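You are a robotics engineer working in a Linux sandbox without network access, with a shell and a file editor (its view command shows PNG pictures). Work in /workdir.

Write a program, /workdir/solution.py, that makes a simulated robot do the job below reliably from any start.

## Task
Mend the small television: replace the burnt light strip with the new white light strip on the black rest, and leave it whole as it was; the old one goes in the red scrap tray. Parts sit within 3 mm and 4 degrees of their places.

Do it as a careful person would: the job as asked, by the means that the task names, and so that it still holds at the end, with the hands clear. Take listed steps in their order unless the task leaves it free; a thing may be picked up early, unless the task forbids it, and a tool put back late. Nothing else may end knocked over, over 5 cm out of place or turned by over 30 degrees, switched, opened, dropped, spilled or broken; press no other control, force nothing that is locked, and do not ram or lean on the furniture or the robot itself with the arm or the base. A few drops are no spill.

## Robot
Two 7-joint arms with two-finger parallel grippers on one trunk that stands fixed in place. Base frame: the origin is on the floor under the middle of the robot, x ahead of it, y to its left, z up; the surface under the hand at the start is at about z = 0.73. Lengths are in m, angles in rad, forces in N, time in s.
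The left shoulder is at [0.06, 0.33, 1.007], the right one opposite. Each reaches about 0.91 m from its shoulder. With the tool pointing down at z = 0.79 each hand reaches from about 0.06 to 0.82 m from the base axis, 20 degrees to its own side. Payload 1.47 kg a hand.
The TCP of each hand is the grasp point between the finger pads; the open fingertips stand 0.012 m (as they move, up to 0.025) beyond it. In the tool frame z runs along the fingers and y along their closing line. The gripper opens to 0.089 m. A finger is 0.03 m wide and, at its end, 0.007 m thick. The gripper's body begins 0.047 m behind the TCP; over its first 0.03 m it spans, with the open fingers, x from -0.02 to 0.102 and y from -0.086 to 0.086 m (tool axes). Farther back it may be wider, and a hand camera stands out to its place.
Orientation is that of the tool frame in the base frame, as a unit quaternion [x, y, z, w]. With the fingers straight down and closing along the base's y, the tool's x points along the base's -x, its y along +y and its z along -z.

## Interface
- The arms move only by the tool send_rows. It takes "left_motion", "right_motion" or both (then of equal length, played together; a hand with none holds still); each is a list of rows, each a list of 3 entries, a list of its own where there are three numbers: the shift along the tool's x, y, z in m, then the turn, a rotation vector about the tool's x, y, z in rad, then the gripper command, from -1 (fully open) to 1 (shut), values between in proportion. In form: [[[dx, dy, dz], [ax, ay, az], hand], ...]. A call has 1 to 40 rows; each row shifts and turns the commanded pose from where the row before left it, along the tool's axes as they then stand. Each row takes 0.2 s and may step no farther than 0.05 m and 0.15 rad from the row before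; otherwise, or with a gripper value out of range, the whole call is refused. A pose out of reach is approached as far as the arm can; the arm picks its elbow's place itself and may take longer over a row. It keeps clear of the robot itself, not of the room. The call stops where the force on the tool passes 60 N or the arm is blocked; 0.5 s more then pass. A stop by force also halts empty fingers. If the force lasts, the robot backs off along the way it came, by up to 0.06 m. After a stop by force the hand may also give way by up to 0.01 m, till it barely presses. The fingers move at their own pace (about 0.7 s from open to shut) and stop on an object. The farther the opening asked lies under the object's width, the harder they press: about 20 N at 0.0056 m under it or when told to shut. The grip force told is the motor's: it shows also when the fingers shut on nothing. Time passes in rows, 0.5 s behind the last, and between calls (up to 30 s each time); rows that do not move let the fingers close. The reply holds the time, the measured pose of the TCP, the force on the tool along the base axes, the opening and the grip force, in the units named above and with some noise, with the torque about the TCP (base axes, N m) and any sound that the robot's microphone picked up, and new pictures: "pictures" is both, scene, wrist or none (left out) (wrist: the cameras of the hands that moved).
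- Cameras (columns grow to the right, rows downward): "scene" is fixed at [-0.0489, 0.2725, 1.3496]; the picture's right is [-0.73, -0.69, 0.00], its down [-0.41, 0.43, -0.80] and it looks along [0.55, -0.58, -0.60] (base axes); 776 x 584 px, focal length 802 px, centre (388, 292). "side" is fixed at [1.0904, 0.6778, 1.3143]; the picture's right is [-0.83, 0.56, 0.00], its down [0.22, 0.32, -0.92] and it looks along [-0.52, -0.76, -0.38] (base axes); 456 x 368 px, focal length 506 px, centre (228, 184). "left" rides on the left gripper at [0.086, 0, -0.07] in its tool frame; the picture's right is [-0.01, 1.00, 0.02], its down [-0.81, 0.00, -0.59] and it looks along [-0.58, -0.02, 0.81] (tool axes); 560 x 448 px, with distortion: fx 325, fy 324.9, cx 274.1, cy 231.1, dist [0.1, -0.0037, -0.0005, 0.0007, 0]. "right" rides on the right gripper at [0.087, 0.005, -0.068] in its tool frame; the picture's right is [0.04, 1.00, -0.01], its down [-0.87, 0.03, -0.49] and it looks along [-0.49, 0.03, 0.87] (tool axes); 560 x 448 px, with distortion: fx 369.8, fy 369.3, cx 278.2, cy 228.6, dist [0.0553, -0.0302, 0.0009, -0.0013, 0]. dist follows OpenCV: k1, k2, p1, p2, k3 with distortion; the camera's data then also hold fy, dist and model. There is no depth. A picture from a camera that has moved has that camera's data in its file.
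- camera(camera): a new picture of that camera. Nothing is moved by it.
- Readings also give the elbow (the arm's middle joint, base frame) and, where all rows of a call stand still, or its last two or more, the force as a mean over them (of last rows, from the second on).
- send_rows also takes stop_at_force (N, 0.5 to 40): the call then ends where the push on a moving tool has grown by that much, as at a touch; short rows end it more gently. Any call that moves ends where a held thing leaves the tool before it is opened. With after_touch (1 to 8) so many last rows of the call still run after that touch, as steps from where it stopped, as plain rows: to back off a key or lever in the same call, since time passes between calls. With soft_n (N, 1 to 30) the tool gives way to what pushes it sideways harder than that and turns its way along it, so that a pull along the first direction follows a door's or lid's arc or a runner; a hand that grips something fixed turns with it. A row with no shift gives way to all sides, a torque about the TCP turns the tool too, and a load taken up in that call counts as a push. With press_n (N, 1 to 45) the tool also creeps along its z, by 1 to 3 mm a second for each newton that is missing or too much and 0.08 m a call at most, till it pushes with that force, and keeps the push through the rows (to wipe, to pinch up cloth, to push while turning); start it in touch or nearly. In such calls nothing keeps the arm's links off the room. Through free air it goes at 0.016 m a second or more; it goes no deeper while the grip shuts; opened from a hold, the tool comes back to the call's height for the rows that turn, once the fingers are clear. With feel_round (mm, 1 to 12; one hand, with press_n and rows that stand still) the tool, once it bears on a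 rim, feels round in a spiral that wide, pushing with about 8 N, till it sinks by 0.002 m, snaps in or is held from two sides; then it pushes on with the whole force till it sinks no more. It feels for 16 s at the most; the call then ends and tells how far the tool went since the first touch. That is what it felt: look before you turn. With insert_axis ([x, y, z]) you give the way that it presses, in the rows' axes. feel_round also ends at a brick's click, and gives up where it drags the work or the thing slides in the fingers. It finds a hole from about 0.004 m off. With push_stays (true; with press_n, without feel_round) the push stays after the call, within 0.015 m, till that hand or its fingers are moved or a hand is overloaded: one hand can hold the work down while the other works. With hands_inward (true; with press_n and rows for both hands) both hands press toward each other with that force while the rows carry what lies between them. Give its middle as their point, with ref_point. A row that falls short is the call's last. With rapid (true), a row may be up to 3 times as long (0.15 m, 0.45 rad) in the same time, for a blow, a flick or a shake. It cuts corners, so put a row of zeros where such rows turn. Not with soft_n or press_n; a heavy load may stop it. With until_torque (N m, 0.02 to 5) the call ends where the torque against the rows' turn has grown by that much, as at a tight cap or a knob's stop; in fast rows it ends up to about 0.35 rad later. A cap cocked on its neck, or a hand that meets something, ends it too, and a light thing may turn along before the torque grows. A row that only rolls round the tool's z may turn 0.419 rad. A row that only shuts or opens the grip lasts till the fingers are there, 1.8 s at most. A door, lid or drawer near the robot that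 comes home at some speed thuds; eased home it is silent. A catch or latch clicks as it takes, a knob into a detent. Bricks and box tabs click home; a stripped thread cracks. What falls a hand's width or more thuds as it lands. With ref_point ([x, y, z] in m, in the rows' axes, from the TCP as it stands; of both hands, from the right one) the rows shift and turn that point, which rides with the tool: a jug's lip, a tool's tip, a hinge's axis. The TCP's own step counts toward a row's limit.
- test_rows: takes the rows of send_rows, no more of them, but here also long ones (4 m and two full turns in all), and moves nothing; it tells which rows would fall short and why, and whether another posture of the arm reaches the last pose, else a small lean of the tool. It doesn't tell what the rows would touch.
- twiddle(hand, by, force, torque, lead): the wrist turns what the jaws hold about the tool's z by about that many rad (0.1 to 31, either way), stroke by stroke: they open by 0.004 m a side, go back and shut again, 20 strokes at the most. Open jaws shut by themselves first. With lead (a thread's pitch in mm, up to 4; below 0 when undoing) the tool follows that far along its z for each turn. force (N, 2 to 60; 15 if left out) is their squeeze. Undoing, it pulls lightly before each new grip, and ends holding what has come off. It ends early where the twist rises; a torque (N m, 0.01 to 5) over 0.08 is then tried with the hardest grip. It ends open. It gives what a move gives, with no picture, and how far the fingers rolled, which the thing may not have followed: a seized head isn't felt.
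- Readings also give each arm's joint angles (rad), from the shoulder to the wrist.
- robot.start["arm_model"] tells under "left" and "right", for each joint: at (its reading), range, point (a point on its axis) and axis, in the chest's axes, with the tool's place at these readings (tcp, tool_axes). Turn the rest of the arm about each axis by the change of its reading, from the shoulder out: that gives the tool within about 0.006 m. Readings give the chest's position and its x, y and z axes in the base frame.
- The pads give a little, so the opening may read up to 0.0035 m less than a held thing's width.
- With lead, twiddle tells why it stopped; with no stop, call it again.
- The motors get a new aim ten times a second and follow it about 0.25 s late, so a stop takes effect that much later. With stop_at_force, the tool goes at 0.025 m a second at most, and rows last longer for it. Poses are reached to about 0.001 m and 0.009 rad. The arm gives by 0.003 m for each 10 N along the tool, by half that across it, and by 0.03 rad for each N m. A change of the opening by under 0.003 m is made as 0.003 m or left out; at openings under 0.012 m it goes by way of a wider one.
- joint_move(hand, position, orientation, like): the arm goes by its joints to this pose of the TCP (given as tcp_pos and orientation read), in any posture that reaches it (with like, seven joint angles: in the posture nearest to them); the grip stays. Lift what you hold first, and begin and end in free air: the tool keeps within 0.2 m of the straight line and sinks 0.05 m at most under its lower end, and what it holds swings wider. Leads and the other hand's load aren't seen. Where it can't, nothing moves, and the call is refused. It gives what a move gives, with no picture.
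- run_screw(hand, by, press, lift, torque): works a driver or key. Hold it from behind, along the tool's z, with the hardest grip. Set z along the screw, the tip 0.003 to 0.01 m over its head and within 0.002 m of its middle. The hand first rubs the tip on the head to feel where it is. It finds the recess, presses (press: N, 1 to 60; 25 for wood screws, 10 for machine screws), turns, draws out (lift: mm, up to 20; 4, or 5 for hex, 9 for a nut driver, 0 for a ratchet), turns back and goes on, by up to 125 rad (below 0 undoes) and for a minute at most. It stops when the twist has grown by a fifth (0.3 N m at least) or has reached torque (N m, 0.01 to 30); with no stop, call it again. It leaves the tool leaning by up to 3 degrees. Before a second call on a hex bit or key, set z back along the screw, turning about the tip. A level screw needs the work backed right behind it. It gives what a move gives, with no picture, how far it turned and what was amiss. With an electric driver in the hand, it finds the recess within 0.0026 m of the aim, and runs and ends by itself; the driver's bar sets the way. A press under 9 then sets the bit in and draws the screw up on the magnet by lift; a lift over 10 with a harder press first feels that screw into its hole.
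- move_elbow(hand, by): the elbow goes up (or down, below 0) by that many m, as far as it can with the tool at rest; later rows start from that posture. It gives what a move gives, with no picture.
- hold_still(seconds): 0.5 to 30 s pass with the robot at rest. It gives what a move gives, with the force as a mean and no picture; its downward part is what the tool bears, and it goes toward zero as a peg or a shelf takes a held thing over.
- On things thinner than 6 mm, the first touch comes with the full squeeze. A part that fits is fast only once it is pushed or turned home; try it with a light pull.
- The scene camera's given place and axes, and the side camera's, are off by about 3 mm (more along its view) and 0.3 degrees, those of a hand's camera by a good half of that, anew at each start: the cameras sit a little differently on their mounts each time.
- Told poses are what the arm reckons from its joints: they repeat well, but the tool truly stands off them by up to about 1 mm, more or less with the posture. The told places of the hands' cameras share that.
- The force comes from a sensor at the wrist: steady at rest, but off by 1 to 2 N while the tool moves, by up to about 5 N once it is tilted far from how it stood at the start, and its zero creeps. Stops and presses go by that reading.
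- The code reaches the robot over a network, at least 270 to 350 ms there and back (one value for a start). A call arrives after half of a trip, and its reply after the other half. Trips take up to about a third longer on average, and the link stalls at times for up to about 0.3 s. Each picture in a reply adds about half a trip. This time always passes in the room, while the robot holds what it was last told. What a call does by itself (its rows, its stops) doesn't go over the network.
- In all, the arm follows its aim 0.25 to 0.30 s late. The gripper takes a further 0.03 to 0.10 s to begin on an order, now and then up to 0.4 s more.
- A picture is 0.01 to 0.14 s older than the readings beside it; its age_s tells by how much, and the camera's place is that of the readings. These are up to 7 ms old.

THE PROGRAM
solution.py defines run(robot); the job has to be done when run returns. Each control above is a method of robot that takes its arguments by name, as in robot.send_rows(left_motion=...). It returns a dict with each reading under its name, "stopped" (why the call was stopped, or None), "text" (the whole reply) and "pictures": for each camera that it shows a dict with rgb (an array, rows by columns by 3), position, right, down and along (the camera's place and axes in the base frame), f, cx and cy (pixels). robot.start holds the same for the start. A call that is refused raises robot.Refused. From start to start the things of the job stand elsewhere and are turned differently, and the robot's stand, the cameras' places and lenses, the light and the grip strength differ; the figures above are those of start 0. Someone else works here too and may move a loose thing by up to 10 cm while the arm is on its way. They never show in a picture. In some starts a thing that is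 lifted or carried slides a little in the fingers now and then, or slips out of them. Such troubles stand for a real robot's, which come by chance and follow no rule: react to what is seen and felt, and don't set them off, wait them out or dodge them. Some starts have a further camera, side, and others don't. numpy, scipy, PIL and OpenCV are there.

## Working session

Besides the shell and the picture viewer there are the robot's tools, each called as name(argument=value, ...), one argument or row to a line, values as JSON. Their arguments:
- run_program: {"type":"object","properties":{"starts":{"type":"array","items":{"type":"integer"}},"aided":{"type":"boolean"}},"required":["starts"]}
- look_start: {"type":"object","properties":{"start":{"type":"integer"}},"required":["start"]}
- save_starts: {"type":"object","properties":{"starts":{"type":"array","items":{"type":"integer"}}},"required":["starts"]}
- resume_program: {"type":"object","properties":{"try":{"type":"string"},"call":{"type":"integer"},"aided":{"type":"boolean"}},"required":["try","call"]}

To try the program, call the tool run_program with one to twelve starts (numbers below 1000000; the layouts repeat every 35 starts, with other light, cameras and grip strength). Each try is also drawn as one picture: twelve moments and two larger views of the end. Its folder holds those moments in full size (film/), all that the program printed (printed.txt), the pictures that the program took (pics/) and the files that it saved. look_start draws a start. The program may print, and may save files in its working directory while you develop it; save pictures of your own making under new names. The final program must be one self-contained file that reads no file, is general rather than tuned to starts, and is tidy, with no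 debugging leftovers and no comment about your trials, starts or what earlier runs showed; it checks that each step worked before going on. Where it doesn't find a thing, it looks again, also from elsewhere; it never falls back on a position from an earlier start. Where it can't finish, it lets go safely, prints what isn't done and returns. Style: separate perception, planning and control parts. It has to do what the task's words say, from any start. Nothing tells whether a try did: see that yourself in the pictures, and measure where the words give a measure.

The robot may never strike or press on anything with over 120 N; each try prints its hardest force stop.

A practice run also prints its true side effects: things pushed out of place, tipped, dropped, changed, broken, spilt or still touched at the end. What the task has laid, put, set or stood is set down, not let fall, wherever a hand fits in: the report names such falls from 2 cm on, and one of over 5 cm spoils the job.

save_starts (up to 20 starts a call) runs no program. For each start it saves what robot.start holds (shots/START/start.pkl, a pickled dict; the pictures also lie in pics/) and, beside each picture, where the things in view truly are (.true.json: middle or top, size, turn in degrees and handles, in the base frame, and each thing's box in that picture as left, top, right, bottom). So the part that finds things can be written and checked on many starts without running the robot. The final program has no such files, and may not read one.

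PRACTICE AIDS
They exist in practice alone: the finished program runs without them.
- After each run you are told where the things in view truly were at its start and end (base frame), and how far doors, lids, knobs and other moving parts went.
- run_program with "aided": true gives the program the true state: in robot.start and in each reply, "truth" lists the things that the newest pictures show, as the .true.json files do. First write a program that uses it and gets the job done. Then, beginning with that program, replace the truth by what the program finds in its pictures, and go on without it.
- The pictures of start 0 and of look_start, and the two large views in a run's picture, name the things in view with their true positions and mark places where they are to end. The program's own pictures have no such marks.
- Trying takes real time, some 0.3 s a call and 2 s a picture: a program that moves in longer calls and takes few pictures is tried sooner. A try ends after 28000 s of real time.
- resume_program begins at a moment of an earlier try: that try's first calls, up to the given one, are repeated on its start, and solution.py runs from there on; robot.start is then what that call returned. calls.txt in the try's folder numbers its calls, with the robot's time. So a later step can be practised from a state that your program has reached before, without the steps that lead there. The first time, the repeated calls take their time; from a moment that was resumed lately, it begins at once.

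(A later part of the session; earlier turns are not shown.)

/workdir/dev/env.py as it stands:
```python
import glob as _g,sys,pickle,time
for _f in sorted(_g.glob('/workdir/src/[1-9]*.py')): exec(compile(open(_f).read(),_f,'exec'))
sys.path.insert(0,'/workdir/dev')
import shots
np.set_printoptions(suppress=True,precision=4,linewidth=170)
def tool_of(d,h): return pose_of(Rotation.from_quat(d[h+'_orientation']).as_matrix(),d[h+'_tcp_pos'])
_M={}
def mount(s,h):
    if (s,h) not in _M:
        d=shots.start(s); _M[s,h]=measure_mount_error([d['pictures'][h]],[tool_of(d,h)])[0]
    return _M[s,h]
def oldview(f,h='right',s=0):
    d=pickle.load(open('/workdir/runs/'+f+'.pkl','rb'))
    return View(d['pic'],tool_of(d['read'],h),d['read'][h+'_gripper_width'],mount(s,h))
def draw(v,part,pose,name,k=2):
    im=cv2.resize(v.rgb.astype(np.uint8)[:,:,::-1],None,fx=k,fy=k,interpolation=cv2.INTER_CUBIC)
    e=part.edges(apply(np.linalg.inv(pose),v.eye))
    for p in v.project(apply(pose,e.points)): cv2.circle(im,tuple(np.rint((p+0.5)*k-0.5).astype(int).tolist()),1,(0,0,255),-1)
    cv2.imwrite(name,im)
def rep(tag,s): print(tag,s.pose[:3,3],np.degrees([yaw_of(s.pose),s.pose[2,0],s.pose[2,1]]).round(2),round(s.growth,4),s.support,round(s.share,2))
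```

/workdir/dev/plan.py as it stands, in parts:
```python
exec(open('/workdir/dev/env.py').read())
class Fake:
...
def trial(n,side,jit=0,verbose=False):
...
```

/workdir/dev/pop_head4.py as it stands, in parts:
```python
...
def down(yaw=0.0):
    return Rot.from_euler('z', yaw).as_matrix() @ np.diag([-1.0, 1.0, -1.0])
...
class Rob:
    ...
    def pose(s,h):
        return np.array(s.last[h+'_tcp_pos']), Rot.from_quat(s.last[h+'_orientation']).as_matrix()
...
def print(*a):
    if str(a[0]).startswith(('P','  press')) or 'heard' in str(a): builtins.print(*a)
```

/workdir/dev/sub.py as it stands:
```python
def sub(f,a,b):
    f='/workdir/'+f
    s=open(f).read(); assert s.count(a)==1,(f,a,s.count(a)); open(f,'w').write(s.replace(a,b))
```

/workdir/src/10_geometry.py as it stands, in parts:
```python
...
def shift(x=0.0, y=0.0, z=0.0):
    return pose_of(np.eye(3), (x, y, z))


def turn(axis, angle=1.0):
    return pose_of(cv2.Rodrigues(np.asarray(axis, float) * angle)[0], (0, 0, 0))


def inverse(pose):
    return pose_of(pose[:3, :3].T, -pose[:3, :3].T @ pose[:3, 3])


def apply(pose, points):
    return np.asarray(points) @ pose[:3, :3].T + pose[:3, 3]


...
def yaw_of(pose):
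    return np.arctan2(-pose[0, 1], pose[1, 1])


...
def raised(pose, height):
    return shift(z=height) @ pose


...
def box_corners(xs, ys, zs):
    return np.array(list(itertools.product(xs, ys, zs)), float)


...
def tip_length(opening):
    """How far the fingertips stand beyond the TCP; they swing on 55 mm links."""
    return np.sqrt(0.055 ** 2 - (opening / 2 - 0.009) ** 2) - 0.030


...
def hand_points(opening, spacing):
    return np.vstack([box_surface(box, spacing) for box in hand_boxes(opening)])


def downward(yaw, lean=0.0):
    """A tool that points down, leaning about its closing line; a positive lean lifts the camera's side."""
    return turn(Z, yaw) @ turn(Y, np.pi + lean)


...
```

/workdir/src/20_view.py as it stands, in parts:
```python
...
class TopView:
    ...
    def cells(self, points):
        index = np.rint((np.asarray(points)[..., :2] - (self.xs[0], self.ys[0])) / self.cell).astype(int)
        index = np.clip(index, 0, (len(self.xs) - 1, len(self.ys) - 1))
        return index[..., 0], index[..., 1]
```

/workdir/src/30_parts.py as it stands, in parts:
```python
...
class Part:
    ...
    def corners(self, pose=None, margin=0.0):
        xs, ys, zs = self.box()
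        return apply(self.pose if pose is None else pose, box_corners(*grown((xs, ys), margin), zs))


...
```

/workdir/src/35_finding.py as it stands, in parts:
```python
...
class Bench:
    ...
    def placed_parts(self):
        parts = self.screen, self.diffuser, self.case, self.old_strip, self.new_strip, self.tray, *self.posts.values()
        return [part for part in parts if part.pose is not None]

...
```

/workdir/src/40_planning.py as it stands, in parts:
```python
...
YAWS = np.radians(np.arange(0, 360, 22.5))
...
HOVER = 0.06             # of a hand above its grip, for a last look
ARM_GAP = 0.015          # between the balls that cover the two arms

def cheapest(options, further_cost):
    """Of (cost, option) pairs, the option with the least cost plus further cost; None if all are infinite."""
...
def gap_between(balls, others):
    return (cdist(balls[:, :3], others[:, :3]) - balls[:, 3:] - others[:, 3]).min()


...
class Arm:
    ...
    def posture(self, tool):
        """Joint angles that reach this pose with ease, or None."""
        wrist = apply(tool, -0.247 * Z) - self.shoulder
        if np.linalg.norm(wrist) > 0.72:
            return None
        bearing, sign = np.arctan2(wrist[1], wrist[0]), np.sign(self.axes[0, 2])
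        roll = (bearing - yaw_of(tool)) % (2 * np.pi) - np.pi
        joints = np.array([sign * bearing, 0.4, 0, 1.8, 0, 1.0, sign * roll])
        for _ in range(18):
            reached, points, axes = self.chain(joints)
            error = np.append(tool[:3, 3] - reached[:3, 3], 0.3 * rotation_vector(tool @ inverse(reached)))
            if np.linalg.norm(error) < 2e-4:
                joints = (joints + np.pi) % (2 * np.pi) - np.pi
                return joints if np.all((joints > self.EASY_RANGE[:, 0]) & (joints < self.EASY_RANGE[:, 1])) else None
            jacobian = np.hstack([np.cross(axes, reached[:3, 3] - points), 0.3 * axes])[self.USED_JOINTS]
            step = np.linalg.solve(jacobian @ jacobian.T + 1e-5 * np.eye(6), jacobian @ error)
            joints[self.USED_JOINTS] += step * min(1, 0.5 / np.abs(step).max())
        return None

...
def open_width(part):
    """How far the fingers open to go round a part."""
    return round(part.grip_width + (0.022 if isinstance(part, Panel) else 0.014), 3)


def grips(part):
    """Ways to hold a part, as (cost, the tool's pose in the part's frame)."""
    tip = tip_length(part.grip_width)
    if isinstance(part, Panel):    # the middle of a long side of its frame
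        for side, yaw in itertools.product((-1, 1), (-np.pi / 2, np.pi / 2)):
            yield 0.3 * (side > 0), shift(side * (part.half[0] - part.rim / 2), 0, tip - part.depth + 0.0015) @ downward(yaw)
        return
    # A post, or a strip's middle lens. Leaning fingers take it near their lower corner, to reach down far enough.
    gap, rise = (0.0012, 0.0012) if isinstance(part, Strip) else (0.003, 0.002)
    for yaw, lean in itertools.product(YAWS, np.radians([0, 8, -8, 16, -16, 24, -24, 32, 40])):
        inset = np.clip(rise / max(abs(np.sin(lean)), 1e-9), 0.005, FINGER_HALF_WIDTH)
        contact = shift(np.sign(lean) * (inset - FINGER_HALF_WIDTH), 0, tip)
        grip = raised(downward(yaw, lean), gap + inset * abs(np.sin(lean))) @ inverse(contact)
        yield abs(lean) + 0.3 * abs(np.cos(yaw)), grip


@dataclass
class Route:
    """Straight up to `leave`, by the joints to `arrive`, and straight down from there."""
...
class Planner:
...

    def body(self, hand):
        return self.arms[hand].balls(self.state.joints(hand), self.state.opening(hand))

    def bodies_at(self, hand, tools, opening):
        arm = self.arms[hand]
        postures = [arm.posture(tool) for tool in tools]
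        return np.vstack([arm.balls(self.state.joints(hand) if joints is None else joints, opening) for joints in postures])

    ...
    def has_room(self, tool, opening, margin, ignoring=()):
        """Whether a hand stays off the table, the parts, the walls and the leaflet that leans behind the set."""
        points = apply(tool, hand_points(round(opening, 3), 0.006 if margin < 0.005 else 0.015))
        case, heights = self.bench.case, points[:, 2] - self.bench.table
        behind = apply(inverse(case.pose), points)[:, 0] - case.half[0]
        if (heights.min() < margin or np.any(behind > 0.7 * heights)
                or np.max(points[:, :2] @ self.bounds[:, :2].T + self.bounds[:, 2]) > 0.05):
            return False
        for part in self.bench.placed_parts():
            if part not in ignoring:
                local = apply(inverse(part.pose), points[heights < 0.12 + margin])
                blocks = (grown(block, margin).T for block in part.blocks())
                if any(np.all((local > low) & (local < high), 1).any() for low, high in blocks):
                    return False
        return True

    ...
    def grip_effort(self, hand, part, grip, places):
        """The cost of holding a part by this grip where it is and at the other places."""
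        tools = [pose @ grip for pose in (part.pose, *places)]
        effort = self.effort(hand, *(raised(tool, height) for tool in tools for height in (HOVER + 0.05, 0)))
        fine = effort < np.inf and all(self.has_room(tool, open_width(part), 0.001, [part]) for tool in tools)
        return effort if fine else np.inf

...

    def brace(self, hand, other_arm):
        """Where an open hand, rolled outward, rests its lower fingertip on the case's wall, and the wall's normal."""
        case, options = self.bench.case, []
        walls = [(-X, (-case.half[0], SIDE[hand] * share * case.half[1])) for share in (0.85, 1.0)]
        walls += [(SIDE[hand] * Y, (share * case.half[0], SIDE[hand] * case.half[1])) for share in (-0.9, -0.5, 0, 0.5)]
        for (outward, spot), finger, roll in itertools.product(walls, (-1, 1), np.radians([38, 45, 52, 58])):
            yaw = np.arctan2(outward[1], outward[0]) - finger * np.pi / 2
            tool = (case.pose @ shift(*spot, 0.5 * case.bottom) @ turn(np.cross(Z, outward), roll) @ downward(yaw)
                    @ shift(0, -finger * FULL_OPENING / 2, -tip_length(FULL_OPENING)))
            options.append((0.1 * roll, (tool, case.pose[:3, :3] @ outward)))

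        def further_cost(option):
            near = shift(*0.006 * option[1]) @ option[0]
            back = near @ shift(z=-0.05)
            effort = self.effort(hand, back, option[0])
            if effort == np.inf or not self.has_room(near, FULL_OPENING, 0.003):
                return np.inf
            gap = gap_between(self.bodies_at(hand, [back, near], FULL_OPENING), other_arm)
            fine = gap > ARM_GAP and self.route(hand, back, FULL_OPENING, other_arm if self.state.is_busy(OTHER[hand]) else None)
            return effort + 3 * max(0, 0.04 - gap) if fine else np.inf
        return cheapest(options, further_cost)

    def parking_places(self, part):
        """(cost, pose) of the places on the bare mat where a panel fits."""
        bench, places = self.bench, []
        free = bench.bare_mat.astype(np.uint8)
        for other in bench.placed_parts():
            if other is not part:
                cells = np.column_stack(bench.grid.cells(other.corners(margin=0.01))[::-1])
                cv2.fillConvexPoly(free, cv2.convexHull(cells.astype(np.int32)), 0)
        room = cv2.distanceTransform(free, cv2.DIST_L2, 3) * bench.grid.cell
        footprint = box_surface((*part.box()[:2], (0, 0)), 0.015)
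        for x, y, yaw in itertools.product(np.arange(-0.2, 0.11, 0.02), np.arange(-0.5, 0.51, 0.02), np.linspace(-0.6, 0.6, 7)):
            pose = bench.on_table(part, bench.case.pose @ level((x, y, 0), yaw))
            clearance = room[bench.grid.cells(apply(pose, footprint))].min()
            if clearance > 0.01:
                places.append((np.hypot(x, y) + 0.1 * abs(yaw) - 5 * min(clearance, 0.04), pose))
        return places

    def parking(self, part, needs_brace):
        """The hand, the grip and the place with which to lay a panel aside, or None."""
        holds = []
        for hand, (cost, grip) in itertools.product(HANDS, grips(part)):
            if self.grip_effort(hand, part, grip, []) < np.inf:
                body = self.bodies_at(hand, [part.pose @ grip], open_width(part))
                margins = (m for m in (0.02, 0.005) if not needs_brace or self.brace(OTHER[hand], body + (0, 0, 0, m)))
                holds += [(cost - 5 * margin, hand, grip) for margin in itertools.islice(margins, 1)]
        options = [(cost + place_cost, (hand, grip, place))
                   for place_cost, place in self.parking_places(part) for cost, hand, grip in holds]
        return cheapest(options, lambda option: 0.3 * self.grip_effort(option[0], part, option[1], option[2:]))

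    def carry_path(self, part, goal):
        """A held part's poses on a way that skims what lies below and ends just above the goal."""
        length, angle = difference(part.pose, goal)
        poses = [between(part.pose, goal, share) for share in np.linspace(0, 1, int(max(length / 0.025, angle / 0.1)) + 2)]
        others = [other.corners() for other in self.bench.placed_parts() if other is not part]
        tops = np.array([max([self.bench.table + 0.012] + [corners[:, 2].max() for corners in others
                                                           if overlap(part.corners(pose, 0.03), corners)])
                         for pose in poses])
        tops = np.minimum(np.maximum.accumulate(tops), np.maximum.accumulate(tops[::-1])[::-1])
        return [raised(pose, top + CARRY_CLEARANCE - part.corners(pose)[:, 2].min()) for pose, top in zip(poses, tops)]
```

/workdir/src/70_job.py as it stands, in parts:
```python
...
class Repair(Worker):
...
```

```bash
cd /workdir
cat > /tmp/e1.py <<'E'
exec(open('/workdir/dev/sub.py').read())
import re
P='src/40_planning.py'
s=open('/workdir/'+P).read()
a=s.index('    def brace(self'); b=s.index('    def parking_places')
s=s[:a]+'''    def pry(self):
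        """The pulling hand, its grip, the other hand's prop and the propped wall's normal; or None."""
        screen = self.bench.screen

        def further_cost(option):
            hand, grip, prop, outward = option
            waiting, near = (screen.pose @ pose for pose in approach_to(prop, outward))
            effort = self.grip_effort(hand, screen, grip, []) + self.effort(OTHER[hand], raised(waiting, 0.03), near)
            if effort == np.inf or not all(self.has_room(tool, 0.0, 0.001) for tool in (waiting, raised(near, -0.008))):
                return np.inf
            gap = gap_between(self.bodies_at(hand, [screen.pose @ grip], open_width(screen)),
                              self.bodies_at(OTHER[hand], [waiting], 0.0))
            return effort if gap > ARM_GAP else np.inf
        return cheapest([(cost, (hand, *way)) for cost, *way in pries(screen, self.bench.case) for hand in HANDS], further_cost)

'''+s[b:]
a=s.index('    def parking(self'); b=s.index('    def carry_path')
s=s[:a]+'''    def parking(self, part):
        """The hand, the grip and the place with which to lay a panel aside, or None."""
        holds = [(cost, hand, grip) for hand, (cost, grip) in itertools.product(HANDS, grips(part))
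                 if self.grip_effort(hand, part, grip, []) < np.inf]
        options = [(cost + place_cost, (hand, grip, place))
                   for place_cost, place in self.parking_places(part) for cost, hand, grip in holds]
        return cheapest(options, lambda option: 0.3 * self.grip_effort(option[0], part, option[1], option[2:]))

'''+s[b:]
s=s.replace('''@dataclass
class Route:''','''def pries(screen, case):
    """Ways to pry the screen off, as (cost, grip, prop, the propped wall's normal) in the screen's frame.

    One hand grips the frame in a corner. The other, shut and slanting, presses its fingertips against the
    case's wall just below, so that their friction holds the case down.
    """
    for corner, axis, roll in itertools.product(box_corners((-1, 1), (-1, 1), (0,)), (X, Y), (-1, 1)):
        outward = corner * axis
        yaw = np.arctan2(outward[1], outward[0])
        spot = corner * np.append(screen.half - screen.rim / 2, 0) - outward * (screen.rim / 2 + FINGER_HALF_WIDTH + 0.003)
        contact = corner * np.append(case.half, 0) - 0.014 * (corner - outward) + (screen.bottom - 0.006) * Z
        prop = (shift(*contact) @ turn(np.cross(Z, outward), np.radians(50)) @ downward(yaw + roll * np.pi / 2)
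                @ shift(0, -roll * 0.007, -tip_length(0.0)))
        yield 0.1 * (corner[0] > 0) + 0.1 * abs(outward[0]), frame_grip(screen, spot, yaw), prop, outward


def approach_to(prop, outward):
    """Where the propping hand waits, and from where it feels for the wall."""
    return shift(*0.06 * outward + 0.09 * Z) @ prop, shift(*0.008 * outward) @ prop


@dataclass
class Route:''')
s=s.replace('''def grips(part):''','''def frame_grip(panel, spot, yaw):
    return shift(*spot[:2], tip_length(panel.grip_width) - panel.depth + 0.0015) @ downward(yaw)


def grips(part):''')
s=s.replace('''shift(side * (part.half[0] - part.rim / 2), 0, tip - part.depth + 0.0015) @ downward(yaw)''','''frame_grip(part, side * (part.half[0] - part.rim / 2) * X, yaw)''')
s=s.replace("    tip = tip_length(part.grip_width)\n    if isinstance(part, Panel):","    if isinstance(part, Panel):").replace("(inset - FINGER_HALF_WIDTH), 0, tip)","(inset - FINGER_HALF_WIDTH), 0, tip_length(part.grip_width))")
s=s.replace("np.linspace(-0.6, 0.6, 7)","np.linspace(-1.5, 1.5, 13)").replace("if clearance > 0.01:","if clearance > 0.005:")
s=s.replace('''        if (heights.min() < margin or np.any(behind > 0.7 * heights)
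                or np.max(points[:, :2] @ self.bounds[:, :2].T + self.bounds[:, 2]) > 0.05):''','''        if (heights.min() < margin or np.any(behind > 0.7 * heights)
                or self.out_of_bounds(points) > 0.05 or self.out_of_bounds(apply(tool, [WRIST])) > 0.01):''')
s=s.replace('''    def body(self, hand):''','''    def out_of_bounds(self, points):
        return np.max(points[:, :2] @ self.bounds[:, :2].T + self.bounds[:, 2])

    def body(self, hand):''')
s=s.replace("apply(tool, -0.247 * Z)","apply(tool, WRIST)").replace("ARM_GAP = 0.015 ","WRIST = -0.247 * Z       # in the tool frame\nARM_GAP = 0.015 ")
open('/workdir/'+P,'w').write(s)
E
python /tmp/e1.py
cat > dev/t.py <<'E'
import sys; A=[int(x) for x in sys.argv[1:]] or range(35); sys.argv=['x']; __name__='x'
exec(open('/workdir/dev/plan.py').read())
_s=Repair.steps; Repair.steps=lambda s:_s(s)[:2]
ims=[]
import io,contextlib
for n in A:
    with contextlib.redirect_stdout(io.StringIO()): R=trial(n,1)
    P=R.planner; B=R.bench; part=B.screen; case=B.case
    pr=P.pry(); pk=P.parking(part)
    print(n,'TV',case.pose[:2,3].round(2),np.degrees(yaw_of(case.pose)).round(),'places',len(P.parking_places(part)),
      pr and (pr[0],pr[1][:2,3].round(2),pr[3]), pk and (pk[0],(inverse(case.pose)@pk[2])[:2,3],np.degrees(yaw_of(inverse(case.pose)@pk[2])).round()),flush=True)
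    im=np.dstack([B.bare_mat*200]*3).astype(np.uint8)
    for p in B.placed_parts(): cv2.fillConvexPoly(im,cv2.convexHull(np.column_stack(B.grid.cells(p.corners())[::-1]).astype(np.int32)),(0,0,255))
    if pk: cv2.fillConvexPoly(im,cv2.convexHull(np.column_stack(B.grid.cells(part.corners(pk[2]))[::-1]).astype(np.int32)),(0,155,0))
    im=np.ascontiguousarray(im[::-1,::-1][80:215,20:260]); cv2.putText(im,str(n),(5,20),0,0.6,(0,255,255)); ims.append(im)
while len(ims)%5: ims.append(ims[0]*0)
cv2.imwrite('pics/m.png',np.vstack([np.hstack(ims[i:i+5]) for i in range(0,len(ims),5)]))
E
time OMP_NUM_THREADS=1 python dev/t.py 2>&1 | sed 's/array//g;s/np.float64//g'
```

```text
0 TV [ 0.56 -0.14] -16.0 places 48 None ('right', ([ 0.06, -0.28]), (0.0))
1 TV [ 0.64 -0.28] -8.0 places 351 None ('right', ([-0.  ,  0.34]), (0.0))
2 TV [0.64 0.06] -9.0 places 35 None ('left', ([-0.02,  0.3 ]), (-0.0))
3 TV [0.58 0.03] 8.0 places 14 None ('left', ([0.02, 0.32]), (-0.0))
4 TV [0.55 0.08] 11.0 places 217 None ('left', ([0.02, 0.3 ]), (-0.0))
5 TV [ 0.58 -0.05] -13.0 places 44 None ('left', ([0.02, 0.3 ]), (-0.0))
6 TV [0.49 0.05] 1.0 places 33 None ('left', ([ 0.02, -0.3 ]), (-0.0))
7 TV [ 0.56 -0.14] -11.0 places 90 None ('left', ([-0.08,  0.3 ]), (0.0))
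8 TV [0.58 0.11] 17.0 places 295 None ('left', ([-0.04,  0.3 ]), (0.0))
9 TV [0.71 0.17] 18.0 places 42 None ('left', ([0.02, 0.3 ]), (-0.0))
10 TV [ 0.66 -0.05] -3.0 places 233 None ('left', ([-0.04,  0.34]), (0.0))
11 TV [0.62 0.1 ] -3.0 places 49 None ('right', ([ 0.02, -0.28]), (0.0))
12 TV [0.72 0.12] 5.0 places 65 None ('left', ([-0. ,  0.3]), (-0.0))
13 TV [0.52 0.18] 10.0 places 13 None ('right', ([ 0.06, -0.3 ]), (-0.0))
14 TV [ 0.74 -0.15] -8.0 places 131 None ('right', ([-0.  , -0.24]), (86.0))
15 TV [0.71 0.14] 32.0 places 211 None ('left', ([0.04, 0.3 ]), (0.0))
16 TV [ 0.63 -0.16] -18.0 places 150 None ('left', ([-0. ,  0.3]), (0.0))
17 TV [ 0.69 -0.1 ] -8.0 places 6 None None
18 TV [0.59 0.03] -4.0 places 55 None ('right', ([ 0.02, -0.3 ]), (0.0))
19 TV [0.68 0.13] 18.0 places 102 None ('left', ([-0.02,  0.3 ]), (-0.0))
20 TV [ 0.57 -0.09] 5.0 places 107 None ('left', ([0.02, 0.32]), (-0.0))
21 TV [ 0.65 -0.  ] -6.0 places 220 None ('left', ([0.02, 0.3 ]), (0.0))
22 TV [0.57 0.03] -2.0 places 130 None ('left', ([0.04, 0.3 ]), (-0.0))
23 TV [ 0.69 -0.2 ] -19.0 places 49 None ('right', ([-0.1 ,  0.28]), (86.0))
24 TV [0.7  0.18] 33.0 places 240 None ('left', ([-0. ,  0.3]), (-0.0))
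25 TV [0.56 0.12] 11.0 places 27 None ('left', ([0.02, 0.3 ]), (-0.0))
26 TV [0.67 0.11] 13.0 places 106 None ('left', ([-0.  ,  0.28]), (0.0))
27 TV [0.68 0.14] 12.0 places 89 None ('left', ([0.06, 0.28]), (-0.0))
28 TV [0.46 0.04] 12.0 places 203 None ('left', ([0.02, 0.3 ]), (-0.0))
29 TV [0.63 0.01] 4.0 places 369 None ('left', ([-0.04,  0.3 ]), (-0.0))
30 TV [ 0.74 -0.18] -18.0 places 12 None None
31 TV [0.57 0.09] 10.0 places 166 None ('left', ([-0.02,  0.28]), (-0.0))
32 TV [ 0.6  -0.44] -41.0 places 399 None ('right', ([-0.06,  0.32]), (-0.0))
33 TV [ 0.53 -0.  ] -5.0 places 67 None ('left', ([-0.04,  0.3 ]), (0.0))
34 TV [0.63 0.03] 13.0 places 22 None ('left', ([0.02, 0.28]), (-86.0))
real	1m27.408s
user	1m25.207s
sys	0m2.121s
```

View /workdir/pics/m.png

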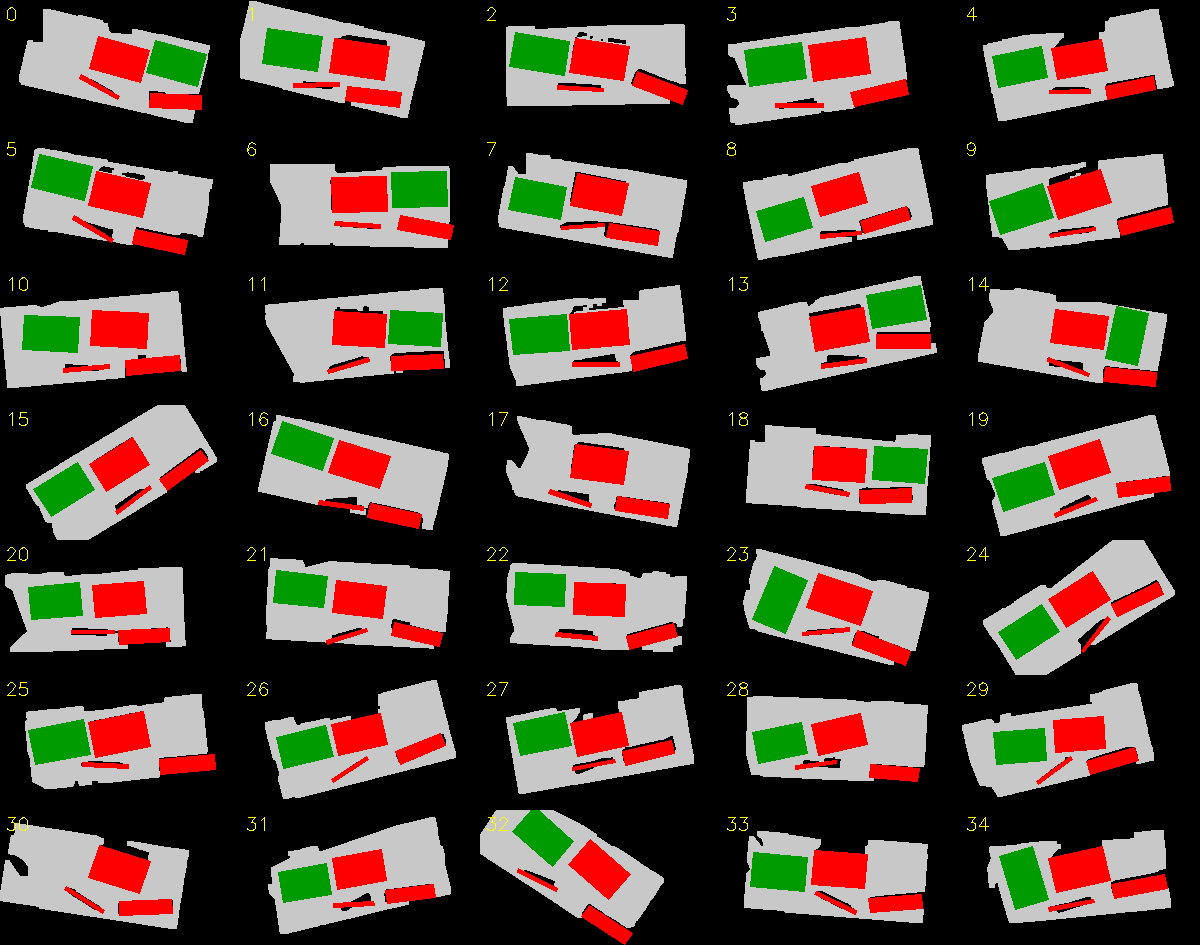

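```bash
cd /workdir && cat > dev/x.py <<'E'
import sys; A=[int(x) for x in sys.argv[1:]] or range(35); sys.argv=['x']; __name__='x'
exec(open('/workdir/dev/plan.py').read())
_s=Repair.steps; Repair.steps=lambda s:_s(s)[:2]
import io,contextlib
for n in A:
    with contextlib.redirect_stdout(io.StringIO()): R=trial(n,1)
    P=R.planner; B=R.bench; screen=B.screen; case=B.case
    for cost,grip,prop,outward in pries(screen,case):
      if cost<0.15:
        for hand in HANDS:
            waiting, near = (screen.pose @ pose for pose in approach_to(prop, outward))
            g=P.grip_effort(hand, screen, grip, [])
            if g<np.inf: print(n,hand,grip[:2,3].round(2),outward[:2],prop[:3,3].round(3),'%.2f'%g,'%.2f'%P.effort(OTHER[hand], raised(waiting, 0.03)),'%.2f'%P.effort(OTHER[hand],near),P.has_room(waiting,0,0.001),P.has_room(raised(near,-0.008),0,0.001),
              '%.3f'%gap_between(P.bodies_at(hand, [screen.pose @ grip], open_width(screen)),P.bodies_at(OTHER[hand], [waiting], 0.0)))
E
OMP_NUM_THREADS=1 python dev/x.py 0
```

```text
0 right [-0.05 -0.12] [-1. -0.] [-0.102 -0.114 -0.025] 0.04 0.07 0.08 True True 0.014
0 right [-0.05 -0.12] [-1. -0.] [-0.102 -0.114 -0.025] 0.04 inf 0.13 True True 0.305
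0 left [-0.08 -0.1 ] [-0. -1.] [-0.065 -0.151 -0.025] 0.07 0.07 0.08 True True 0.014
0 right [-0.08 -0.1 ] [-0. -1.] [-0.065 -0.151 -0.025] 0.06 inf inf True True 0.250
0 left [-0.08 -0.1 ] [-0. -1.] [-0.065 -0.151 -0.025] 0.07 0.07 0.07 True True 0.014
0 right [-0.08 -0.1 ] [-0. -1.] [-0.065 -0.151 -0.025] 0.06 inf inf True True 0.250
0 left [-0.05  0.12] [-1.  0.] [-0.102  0.114 -0.025] 0.05 0.10 0.10 True False 0.014
0 right [-0.05  0.12] [-1.  0.] [-0.102  0.114 -0.025] 0.02 inf inf True False 0.069
0 left [-0.05  0.12] [-1.  0.] [-0.102  0.114 -0.025] 0.05 0.05 0.05 True False 0.014
0 right [-0.05  0.12] [-1.  0.] [-0.102  0.114 -0.025] 0.02 inf inf True False 0.069
0 left [-0.08  0.1 ] [-0.  1.] [-0.065  0.151 -0.025] 0.08 inf inf True True -0.004
0 right [-0.08  0.1 ] [-0.  1.] [-0.065  0.151 -0.025] 0.05 0.05 0.05 True True 0.014
0 left [-0.08  0.1 ] [-0.  1.] [-0.065  0.151 -0.025] 0.08 inf inf True True -0.004
0 right [-0.08  0.1 ] [-0.  1.] [-0.065  0.151 -0.025] 0.05 0.07 0.07 True True 0.014
0 right [ 0.08 -0.1 ] [ 0. -1.] [ 0.065 -0.151 -0.025] 0.05 inf inf False False 0.313
0 right [ 0.08 -0.1 ] [ 0. -1.] [ 0.065 -0.151 -0.025] 0.05 inf inf True False 0.313
0 right [0.08 0.1 ] [0. 1.] [ 0.065  0.151 -0.025] 0.04 inf inf True False 0.172
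0 right [0.08 0.1 ] [0. 1.] [ 0.065  0.151 -0.025] 0.04 0.09 0.09 False False 0.014
```

```bash
cd /workdir && cat > /tmp/e1.py <<'E'
exec(open('/workdir/dev/sub.py').read())
P='src/40_planning.py'
sub(P,"shift(*0.06 * outward + 0.09 * Z) @ prop","shift(*0.07 * outward + 0.05 * Z) @ prop")
sub(P,'''            gap = gap_between(self.bodies_at(hand, [screen.pose @ grip], open_width(screen)),
                              self.bodies_at(OTHER[hand], [waiting], 0.0))
            return effort if gap > ARM_GAP else np.inf
''','''            puller = self.bodies_at(hand, [screen.pose @ grip], open_width(screen))
            gaps = [gap_between(puller, self.bodies_at(OTHER[hand], [tool], 0.0)) for tool in (waiting, near)]
            return effort if gaps[0] > ARM_GAP and gaps[1] > -0.015 else np.inf    # the hands' balls are generous
''')
E
python /tmp/e1.py; time OMP_NUM_THREADS=1 python dev/t.py 2>&1 | sed 's/array//g;s/np.float64//g' | cut -c1-90
```

```text
0 TV [ 0.56 -0.14] -16.0 places 48 ('right', ([-0.08,  0.1 ]), ([-0.,  1.,  0.])) ('right'
1 TV [ 0.64 -0.28] -8.0 places 351 ('right', ([-0.08,  0.11]), ([-0.,  1.,  0.])) ('right'
2 TV [0.64 0.06] -9.0 places 35 None ('left', ([-0.02,  0.3 ]), (-0.0))
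3 TV [0.58 0.03] 8.0 places 14 ('right', ([-0.08,  0.11]), ([-0.,  1.,  0.])) ('left', ([0
4 TV [0.55 0.08] 11.0 places 217 ('left', ([-0.07, -0.09]), ([-0., -1.,  0.])) ('left', ([
5 TV [ 0.58 -0.05] -13.0 places 44 ('left', ([-0.08, -0.11]), ([-0., -1.,  0.])) ('left', 
6 TV [0.49 0.05] 1.0 places 33 ('left', ([-0.08, -0.11]), ([-0., -1.,  0.])) ('left', ([ 0
7 TV [ 0.56 -0.14] -11.0 places 90 ('right', ([-0.08,  0.1 ]), ([-0.,  1.,  0.])) ('left',
8 TV [0.58 0.11] 17.0 places 295 ('left', ([-0.07, -0.09]), ([-0., -1.,  0.])) ('left', ([
9 TV [0.71 0.17] 18.0 places 42 None ('left', ([0.02, 0.3 ]), (-0.0))
10 TV [ 0.66 -0.05] -3.0 places 233 ('right', ([-0.08,  0.11]), ([-0.,  1.,  0.])) ('left'
11 TV [0.62 0.1 ] -3.0 places 49 ('left', ([-0.08, -0.1 ]), ([-0., -1.,  0.])) ('right', (
12 TV [0.72 0.12] 5.0 places 65 ('left', ([-0.08, -0.11]), ([-0., -1.,  0.])) ('left', ([-
13 TV [0.52 0.18] 10.0 places 13 None ('right', ([ 0.06, -0.3 ]), (-0.0))
14 TV [ 0.74 -0.15] -8.0 places 131 ('right', ([-0.08,  0.1 ]), ([-0.,  1.,  0.])) ('right
15 TV [0.71 0.14] 32.0 places 211 None ('left', ([0.04, 0.3 ]), (0.0))
16 TV [ 0.63 -0.16] -18.0 places 150 ('right', ([-0.08,  0.1 ]), ([-0.,  1.,  0.])) ('left
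17 TV [ 0.69 -0.1 ] -8.0 places 6 ('right', ([-0.08,  0.1 ]), ([-0.,  1.,  0.])) None
18 TV [0.59 0.03] -4.0 places 55 ('left', ([-0.08, -0.1 ]), ([-0., -1.,  0.])) ('right', (
19 TV [0.68 0.13] 18.0 places 102 ('left', ([-0.08, -0.1 ]), ([-0., -1.,  0.])) ('left', (
20 TV [ 0.57 -0.09] 5.0 places 107 ('right', ([-0.07,  0.1 ]), ([-0.,  1.,  0.])) ('left',
21 TV [ 0.65 -0.  ] -6.0 places 220 ('left', ([-0.07, -0.1 ]), ([-0., -1.,  0.])) ('left',
22 TV [0.57 0.03] -2.0 places 130 ('right', ([-0.07,  0.09]), ([-0.,  1.,  0.])) ('left', 
23 TV [ 0.69 -0.2 ] -19.0 places 49 ('right', ([-0.08,  0.11]), ([-0.,  1.,  0.])) ('right
24 TV [0.7  0.18] 33.0 places 240 None ('left', ([-0. ,  0.3]), (-0.0))
25 TV [0.56 0.12] 11.0 places 27 ('left', ([-0.08, -0.11]), ([-0., -1.,  0.])) ('left', ([
26 TV [0.67 0.11] 13.0 places 106 ('left', ([-0.07, -0.09]), ([-0., -1.,  0.])) ('left', (
27 TV [0.68 0.14] 12.0 places 89 ('left', ([-0.08, -0.1 ]), ([-0., -1.,  0.])) ('left', ([
28 TV [0.46 0.04] 12.0 places 203 ('right', ([-0.07,  0.09]), ([-0.,  1.,  0.])) ('left', 
29 TV [0.63 0.01] 4.0 places 369 ('right', ([-0.07,  0.1 ]), ([-0.,  1.,  0.])) ('left', (
30 TV [ 0.74 -0.18] -18.0 places 12 None None
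31 TV [0.57 0.09] 10.0 places 166 ('left', ([-0.07, -0.09]), ([-0., -1.,  0.])) ('left', (
32 TV [ 0.6  -0.44] -41.0 places 399 ('right', ([-0.05,  0.12]), ([-1.,  0.,  0.])) ('righ
33 TV [ 0.53 -0.  ] -5.0 places 67 ('left', ([-0.08, -0.1 ]), ([-0., -1.,  0.])) ('left', 
34 TV [0.63 0.03] 13.0 places 22 ('left', ([-0.08, -0.11]), ([-0., -1.,  0.])) ('left', ([
real	1m22.102s
user	1m20.389s
sys	0m1.724s
```

```bash
cd /workdir && sed -i "s/if g<np.inf: print/if 1: print/; s/if cost<0.15/if grip[0,3]<0/; s/for hand in HANDS:/for hand in (['left' if grip[1,3]<0 else 'right'] if outward[1] else HANDS):/" dev/x.py && OMP_NUM_THREADS=1 python dev/x.py 2 9 13 15 24 30 | grep -v "inf inf inf"
```

```text
2 left [-0.05 -0.13] [-1. -0.] [-0.106 -0.12  -0.026] 0.05 0.08 inf True True 0.030
2 right [-0.05 -0.13] [-1. -0.] [-0.106 -0.12  -0.026] 0.08 inf inf True True 0.234
2 left [-0.05 -0.13] [-1. -0.] [-0.106 -0.12  -0.026] 0.05 0.12 inf True True 0.030
2 right [-0.05 -0.13] [-1. -0.] [-0.106 -0.12  -0.026] 0.08 inf inf True True 0.234
2 left [-0.08 -0.11] [-0. -1.] [-0.069 -0.157 -0.026] 0.04 0.04 0.04 True False 0.030
2 left [-0.08 -0.11] [-0. -1.] [-0.069 -0.157 -0.026] 0.04 0.09 0.09 True False 0.030
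2 left [-0.05  0.13] [-1.  0.] [-0.106  0.12  -0.026] 0.04 inf inf True False 0.175
2 left [-0.05  0.13] [-1.  0.] [-0.106  0.12  -0.026] 0.04 0.10 0.10 True False 0.030
2 right [-0.08  0.11] [-0.  1.] [-0.069  0.157 -0.026] inf 0.05 0.04 True True 0.328
2 right [-0.08  0.11] [-0.  1.] [-0.069  0.157 -0.026] inf 0.07 0.07 True True 0.328
9 right [-0.06 -0.13] [-1. -0.] [-0.107 -0.121 -0.026] inf 0.07 0.08 True True -0.061
9 right [-0.06 -0.13] [-1. -0.] [-0.107 -0.121 -0.026] inf inf 0.11 True True -0.061
9 left [-0.08 -0.11] [-0. -1.] [-0.07  -0.158 -0.026] 0.10 inf 0.09 True True -0.062
9 left [-0.08 -0.11] [-0. -1.] [-0.07  -0.158 -0.026] 0.10 inf inf True True -0.062
9 left [-0.06  0.13] [-1.  0.] [-0.107  0.121 -0.026] 0.04 inf inf True False 0.030
9 left [-0.06  0.13] [-1.  0.] [-0.107  0.121 -0.026] 0.04 0.06 0.08 True False 0.030
9 right [-0.08  0.11] [-0.  1.] [-0.07   0.158 -0.026] inf 0.07 0.07 True True 0.158
9 right [-0.08  0.11] [-0.  1.] [-0.07   0.158 -0.026] inf 0.04 0.05 True True 0.158
13 left [-0.05 -0.13] [-1. -0.] [-0.105 -0.119 -0.026] 0.09 0.09 inf True True -0.021
13 right [-0.05 -0.13] [-1. -0.] [-0.105 -0.119 -0.026] 0.08 0.12 inf True True 0.030
13 left [-0.05 -0.13] [-1. -0.] [-0.105 -0.119 -0.026] 0.09 0.13 inf True True -0.021
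13 right [-0.05 -0.13] [-1. -0.] [-0.105 -0.119 -0.026] 0.08 0.08 inf True True 0.030
13 left [-0.08 -0.1 ] [-0. -1.] [-0.068 -0.156 -0.026] 0.12 0.04 0.04 True False 0.030
13 left [-0.08 -0.1 ] [-0. -1.] [-0.068 -0.156 -0.026] 0.12 0.09 0.09 True False 0.030
13 left [-0.05  0.13] [-1.  0.] [-0.105  0.119 -0.026] 0.09 inf inf True False 0.179
13 left [-0.05  0.13] [-1.  0.] [-0.105  0.119 -0.026] 0.09 0.10 0.10 True False 0.009
13 right [-0.08  0.1 ] [-0.  1.] [-0.068  0.156 -0.026] inf 0.12 0.12 True True 0.030
13 right [-0.08  0.1 ] [-0.  1.] [-0.068  0.156 -0.026] inf 0.07 0.07 True True 0.030
15 right [-0.05 -0.12] [-1. -0.] [-0.101 -0.111 -0.024] inf 0.04 0.05 True False -0.010
15 left [-0.05  0.12] [-1.  0.] [-0.101  0.111 -0.024] 0.05 inf inf True True 0.159
15 right [-0.05  0.12] [-1.  0.] [-0.101  0.111 -0.024] inf 0.03 0.03 True True 0.118
15 left [-0.05  0.12] [-1.  0.] [-0.101  0.111 -0.024] 0.05 inf inf True True 0.159
15 right [-0.05  0.12] [-1.  0.] [-0.101  0.111 -0.024] inf 0.07 0.08 True True 0.157
15 right [-0.07  0.1 ] [-0.  1.] [-0.063  0.148 -0.024] inf 0.06 0.07 True True 0.303
15 right [-0.07  0.1 ] [-0.  1.] [-0.063  0.148 -0.024] inf 0.09 0.09 True True 0.303
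24 right [-0.05 -0.12] [-1. -0.] [-0.101 -0.111 -0.024] inf 0.08 0.08 True False -0.029
24 right [-0.05 -0.12] [-1. -0.] [-0.101 -0.111 -0.024] inf inf 0.13 True False -0.028
24 left [-0.07 -0.1 ] [-0. -1.] [-0.064 -0.148 -0.024] 0.08 inf inf True True -0.062
24 left [-0.07 -0.1 ] [-0. -1.] [-0.064 -0.148 -0.024] 0.08 inf inf True True -0.062
24 left [-0.05  0.12] [-1.  0.] [-0.101  0.111 -0.024] 0.04 inf inf True True -0.001
24 right [-0.05  0.12] [-1.  0.] [-0.101  0.111 -0.024] inf 0.06 inf True True -0.016
24 left [-0.05  0.12] [-1.  0.] [-0.101  0.111 -0.024] 0.04 inf inf True True -0.001
24 right [-0.05  0.12] [-1.  0.] [-0.101  0.111 -0.024] inf 0.11 inf True True -0.012
24 right [-0.07  0.1 ] [-0.  1.] [-0.064  0.148 -0.024] inf 0.04 0.05 True True 0.150
24 right [-0.07  0.1 ] [-0.  1.] [-0.064  0.148 -0.024] inf 0.07 0.08 True True 0.146
30 right [-0.05 -0.13] [-1. -0.] [-0.104 -0.116 -0.025] 0.09 0.06 0.07 True False 0.030
30 right [-0.05 -0.13] [-1. -0.] [-0.104 -0.116 -0.025] 0.09 inf inf True False 0.311
30 left [-0.08 -0.1 ] [-0. -1.] [-0.067 -0.153 -0.025] inf 0.05 0.04 False False 0.480
30 left [-0.08 -0.1 ] [-0. -1.] [-0.067 -0.153 -0.025] inf 0.09 0.09 False False 0.480
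30 left [-0.05  0.13] [-1.  0.] [-0.104  0.116 -0.025] inf inf 0.08 True True 0.041
30 left [-0.05  0.13] [-1.  0.] [-0.104  0.116 -0.025] inf 0.11 0.12 True True 0.011
30 right [-0.08  0.1 ] [-0.  1.] [-0.067  0.153 -0.025] 0.15 inf inf True True 0.100
30 right [-0.08  0.1 ] [-0.  1.] [-0.067  0.153 -0.025] 0.15 inf inf True True 0.100
```

```bash
cd /workdir && cat > /tmp/e1.py <<'E'
exec(open('/workdir/dev/sub.py').read())
P='src/40_planning.py'
s=open('/workdir/'+P).read()
a=s.index('def frame_grip'); b=s.index('def approach_to')
s=s[:a]+'''def pinch(part, spot, yaw, lean, rise):
    """Fingers round a spot of a part, down to its height. Leaning ones take it nearer to their lower corner,
    where their end has risen by `rise`."""
    inset = np.clip(rise / max(abs(np.sin(lean)), 1e-9), 0.005, FINGER_HALF_WIDTH)
    contact = shift(np.sign(lean) * (inset - FINGER_HALF_WIDTH), 0, tip_length(part.grip_width))
    return shift(*spot) @ raised(downward(yaw, lean), inset * abs(np.sin(lean))) @ inverse(contact)


def grips(part):
    """Ways to hold a part, as (cost, the tool's pose in the part's frame)."""
    if isinstance(part, Panel):    # by the middle of a long side of its frame
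        for side, yaw in itertools.product((-1, 1), (-np.pi / 2, np.pi / 2)):
            yield 0.3 * (side > 0), pinch(part, (side * (part.half[0] - part.rim / 2), 0, 0.0015 - part.depth), yaw, 0, 1)
        return
    gap, rise = (0.0012, 0.0012) if isinstance(part, Strip) else (0.003, 0.002)    # a strip by its middle lens
    for yaw, lean in itertools.product(YAWS, np.radians([0, 8, -8, 16, -16, 24, -24, 32, 40])):
        yield abs(lean) + 0.3 * abs(np.cos(yaw)), pinch(part, gap * Z, yaw, lean, rise)


def pries(screen, case):
    """Ways to pry the screen off, as (cost, grip, prop, the propped wall's normal) in the screen's frame.

    One hand grips the frame in a near corner. The other, shut and slanting, presses its fingertips against
    the case's wall just below, so that their friction holds the case down.
    """
    fingertips = box_corners((-FINGER_HALF_WIDTH, FINGER_HALF_WIDTH), (-0.007, 0.007), (tip_length(0.0),))
    for corner, axis, lean, roll, swing, slant in itertools.product(
            (-X - Y, -X + Y), (X, Y), (0, -0.12, -0.24), (-1, 1), np.linspace(-0.75, 0.75, 7), (0.87, 0.75)):
        outward = corner * axis
        yaw = np.arctan2(outward[1], outward[0])
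        spot = corner * np.append(screen.half - screen.rim / 2, 0) - outward * (screen.rim / 2 + FINGER_HALF_WIDTH + 0.003)
        grip = pinch(screen, spot + (0.0015 - screen.depth) * Z, yaw, lean, 1)
        slanted = turn(Z, yaw + swing) @ turn(Y, slant) @ downward(roll * np.pi / 2)
        tips = apply(slanted, fingertips)
        foremost = tips[tips @ outward < np.min(tips @ outward) + 1e-4].mean(0)
        contact = corner * np.append(case.half, 0) - 0.014 * (corner - outward) + (screen.bottom - 0.006) * Z
        cost = 0.05 * abs(outward[0]) - lean + 0.25 * abs(swing) - 0.5 * slant
        yield cost, grip, shift(*contact - foremost) @ slanted, outward


'''+s[b:]
open('/workdir/'+P,'w').write(s)
E
python /tmp/e1.py
cat > dev/x.py <<'E'
import sys; A=[int(x) for x in sys.argv[1:]] or range(35); sys.argv=['x']; __name__='x'
exec(open('/workdir/dev/plan.py').read())
_s=Repair.steps; Repair.steps=lambda s:_s(s)[:2]
import io,contextlib
for n in A:
    with contextlib.redirect_stdout(io.StringIO()): R=trial(n,1)
    P=R.planner; B=R.bench; screen=B.screen; case=B.case
    t=time.time(); pr=P.pry()
    if pr:
        hand,g,p,o=pr; w=-p[:3,2]
        print(n,hand,g[:2,3].round(2),o[:2],'lean %.2f swing %.2f slant %.2f'%(g[2,0],np.arctan2(np.cross(o,w)[2],o@w),np.arccos(w[2])),'gap %.3f'%cdist(apply(g,hand_points(0.014,0.005)),apply(p,hand_points(0,0.005))).min(),P.arms[OTHER[hand]].posture(screen.pose@p).round(1),'%.1f'%(time.time()-t))
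    else: print(n,None,time.time()-t)
E
OMP_NUM_THREADS=1 python dev/x.py 0 2 9 13 15 24 30 32
```

```text
0 right [-0.08  0.1 ] [-0.  1.] lean -0.00 swing 0.00 slant 0.87 gap 0.020 [0.3 0.7 0.  1.8 1.1 1.  2.4] 0.8
2 left [-0.08 -0.11] [-0. -1.] lean -0.00 swing 0.00 slant 0.75 gap 0.008 [ 0.3  0.5  0.   2.1  1.4  0.7 -0.7] 0.8
9 left [-0.08 -0.11] [-0. -1.] lean -0.00 swing -0.25 slant 0.87 gap 0.013 [ 0.3  1.1  0.   1.1  1.   1.  -0.4] 0.9
13 right [-0.05 -0.13] [-1. -0.] lean -0.00 swing 0.25 slant 0.87 gap 0.013 [ 0.9  0.4  0.   2.3 -1.4  0.9 -2.1] 1.9
15 left [-0.05  0.12] [-1.  0.] lean -0.00 swing -0.00 slant 0.75 gap 0.006 [ 0.7  0.9  0.   1.5 -1.6  0.1  0.2] 1.1
24 left [-0.05  0.12] [-1.  0.] lean -0.00 swing -0.00 slant 0.75 gap 0.006 [ 0.8  0.9  0.   1.4 -1.4  0.1  0. ] 0.9
30 right [-0.05 -0.13] [-1. -0.] lean -0.00 swing 0.00 slant 0.75 gap 0.007 [ 0.9  1.1  0.   1.1 -1.   0.4 -0.2] 1.2
32 right [-0.05  0.12] [-1.  0.] lean -0.00 swing 0.00 slant 0.87 gap 0.020 [ 0.8  1.2  0.   1.1 -1.2  0.1 -0.4] 1.0
```

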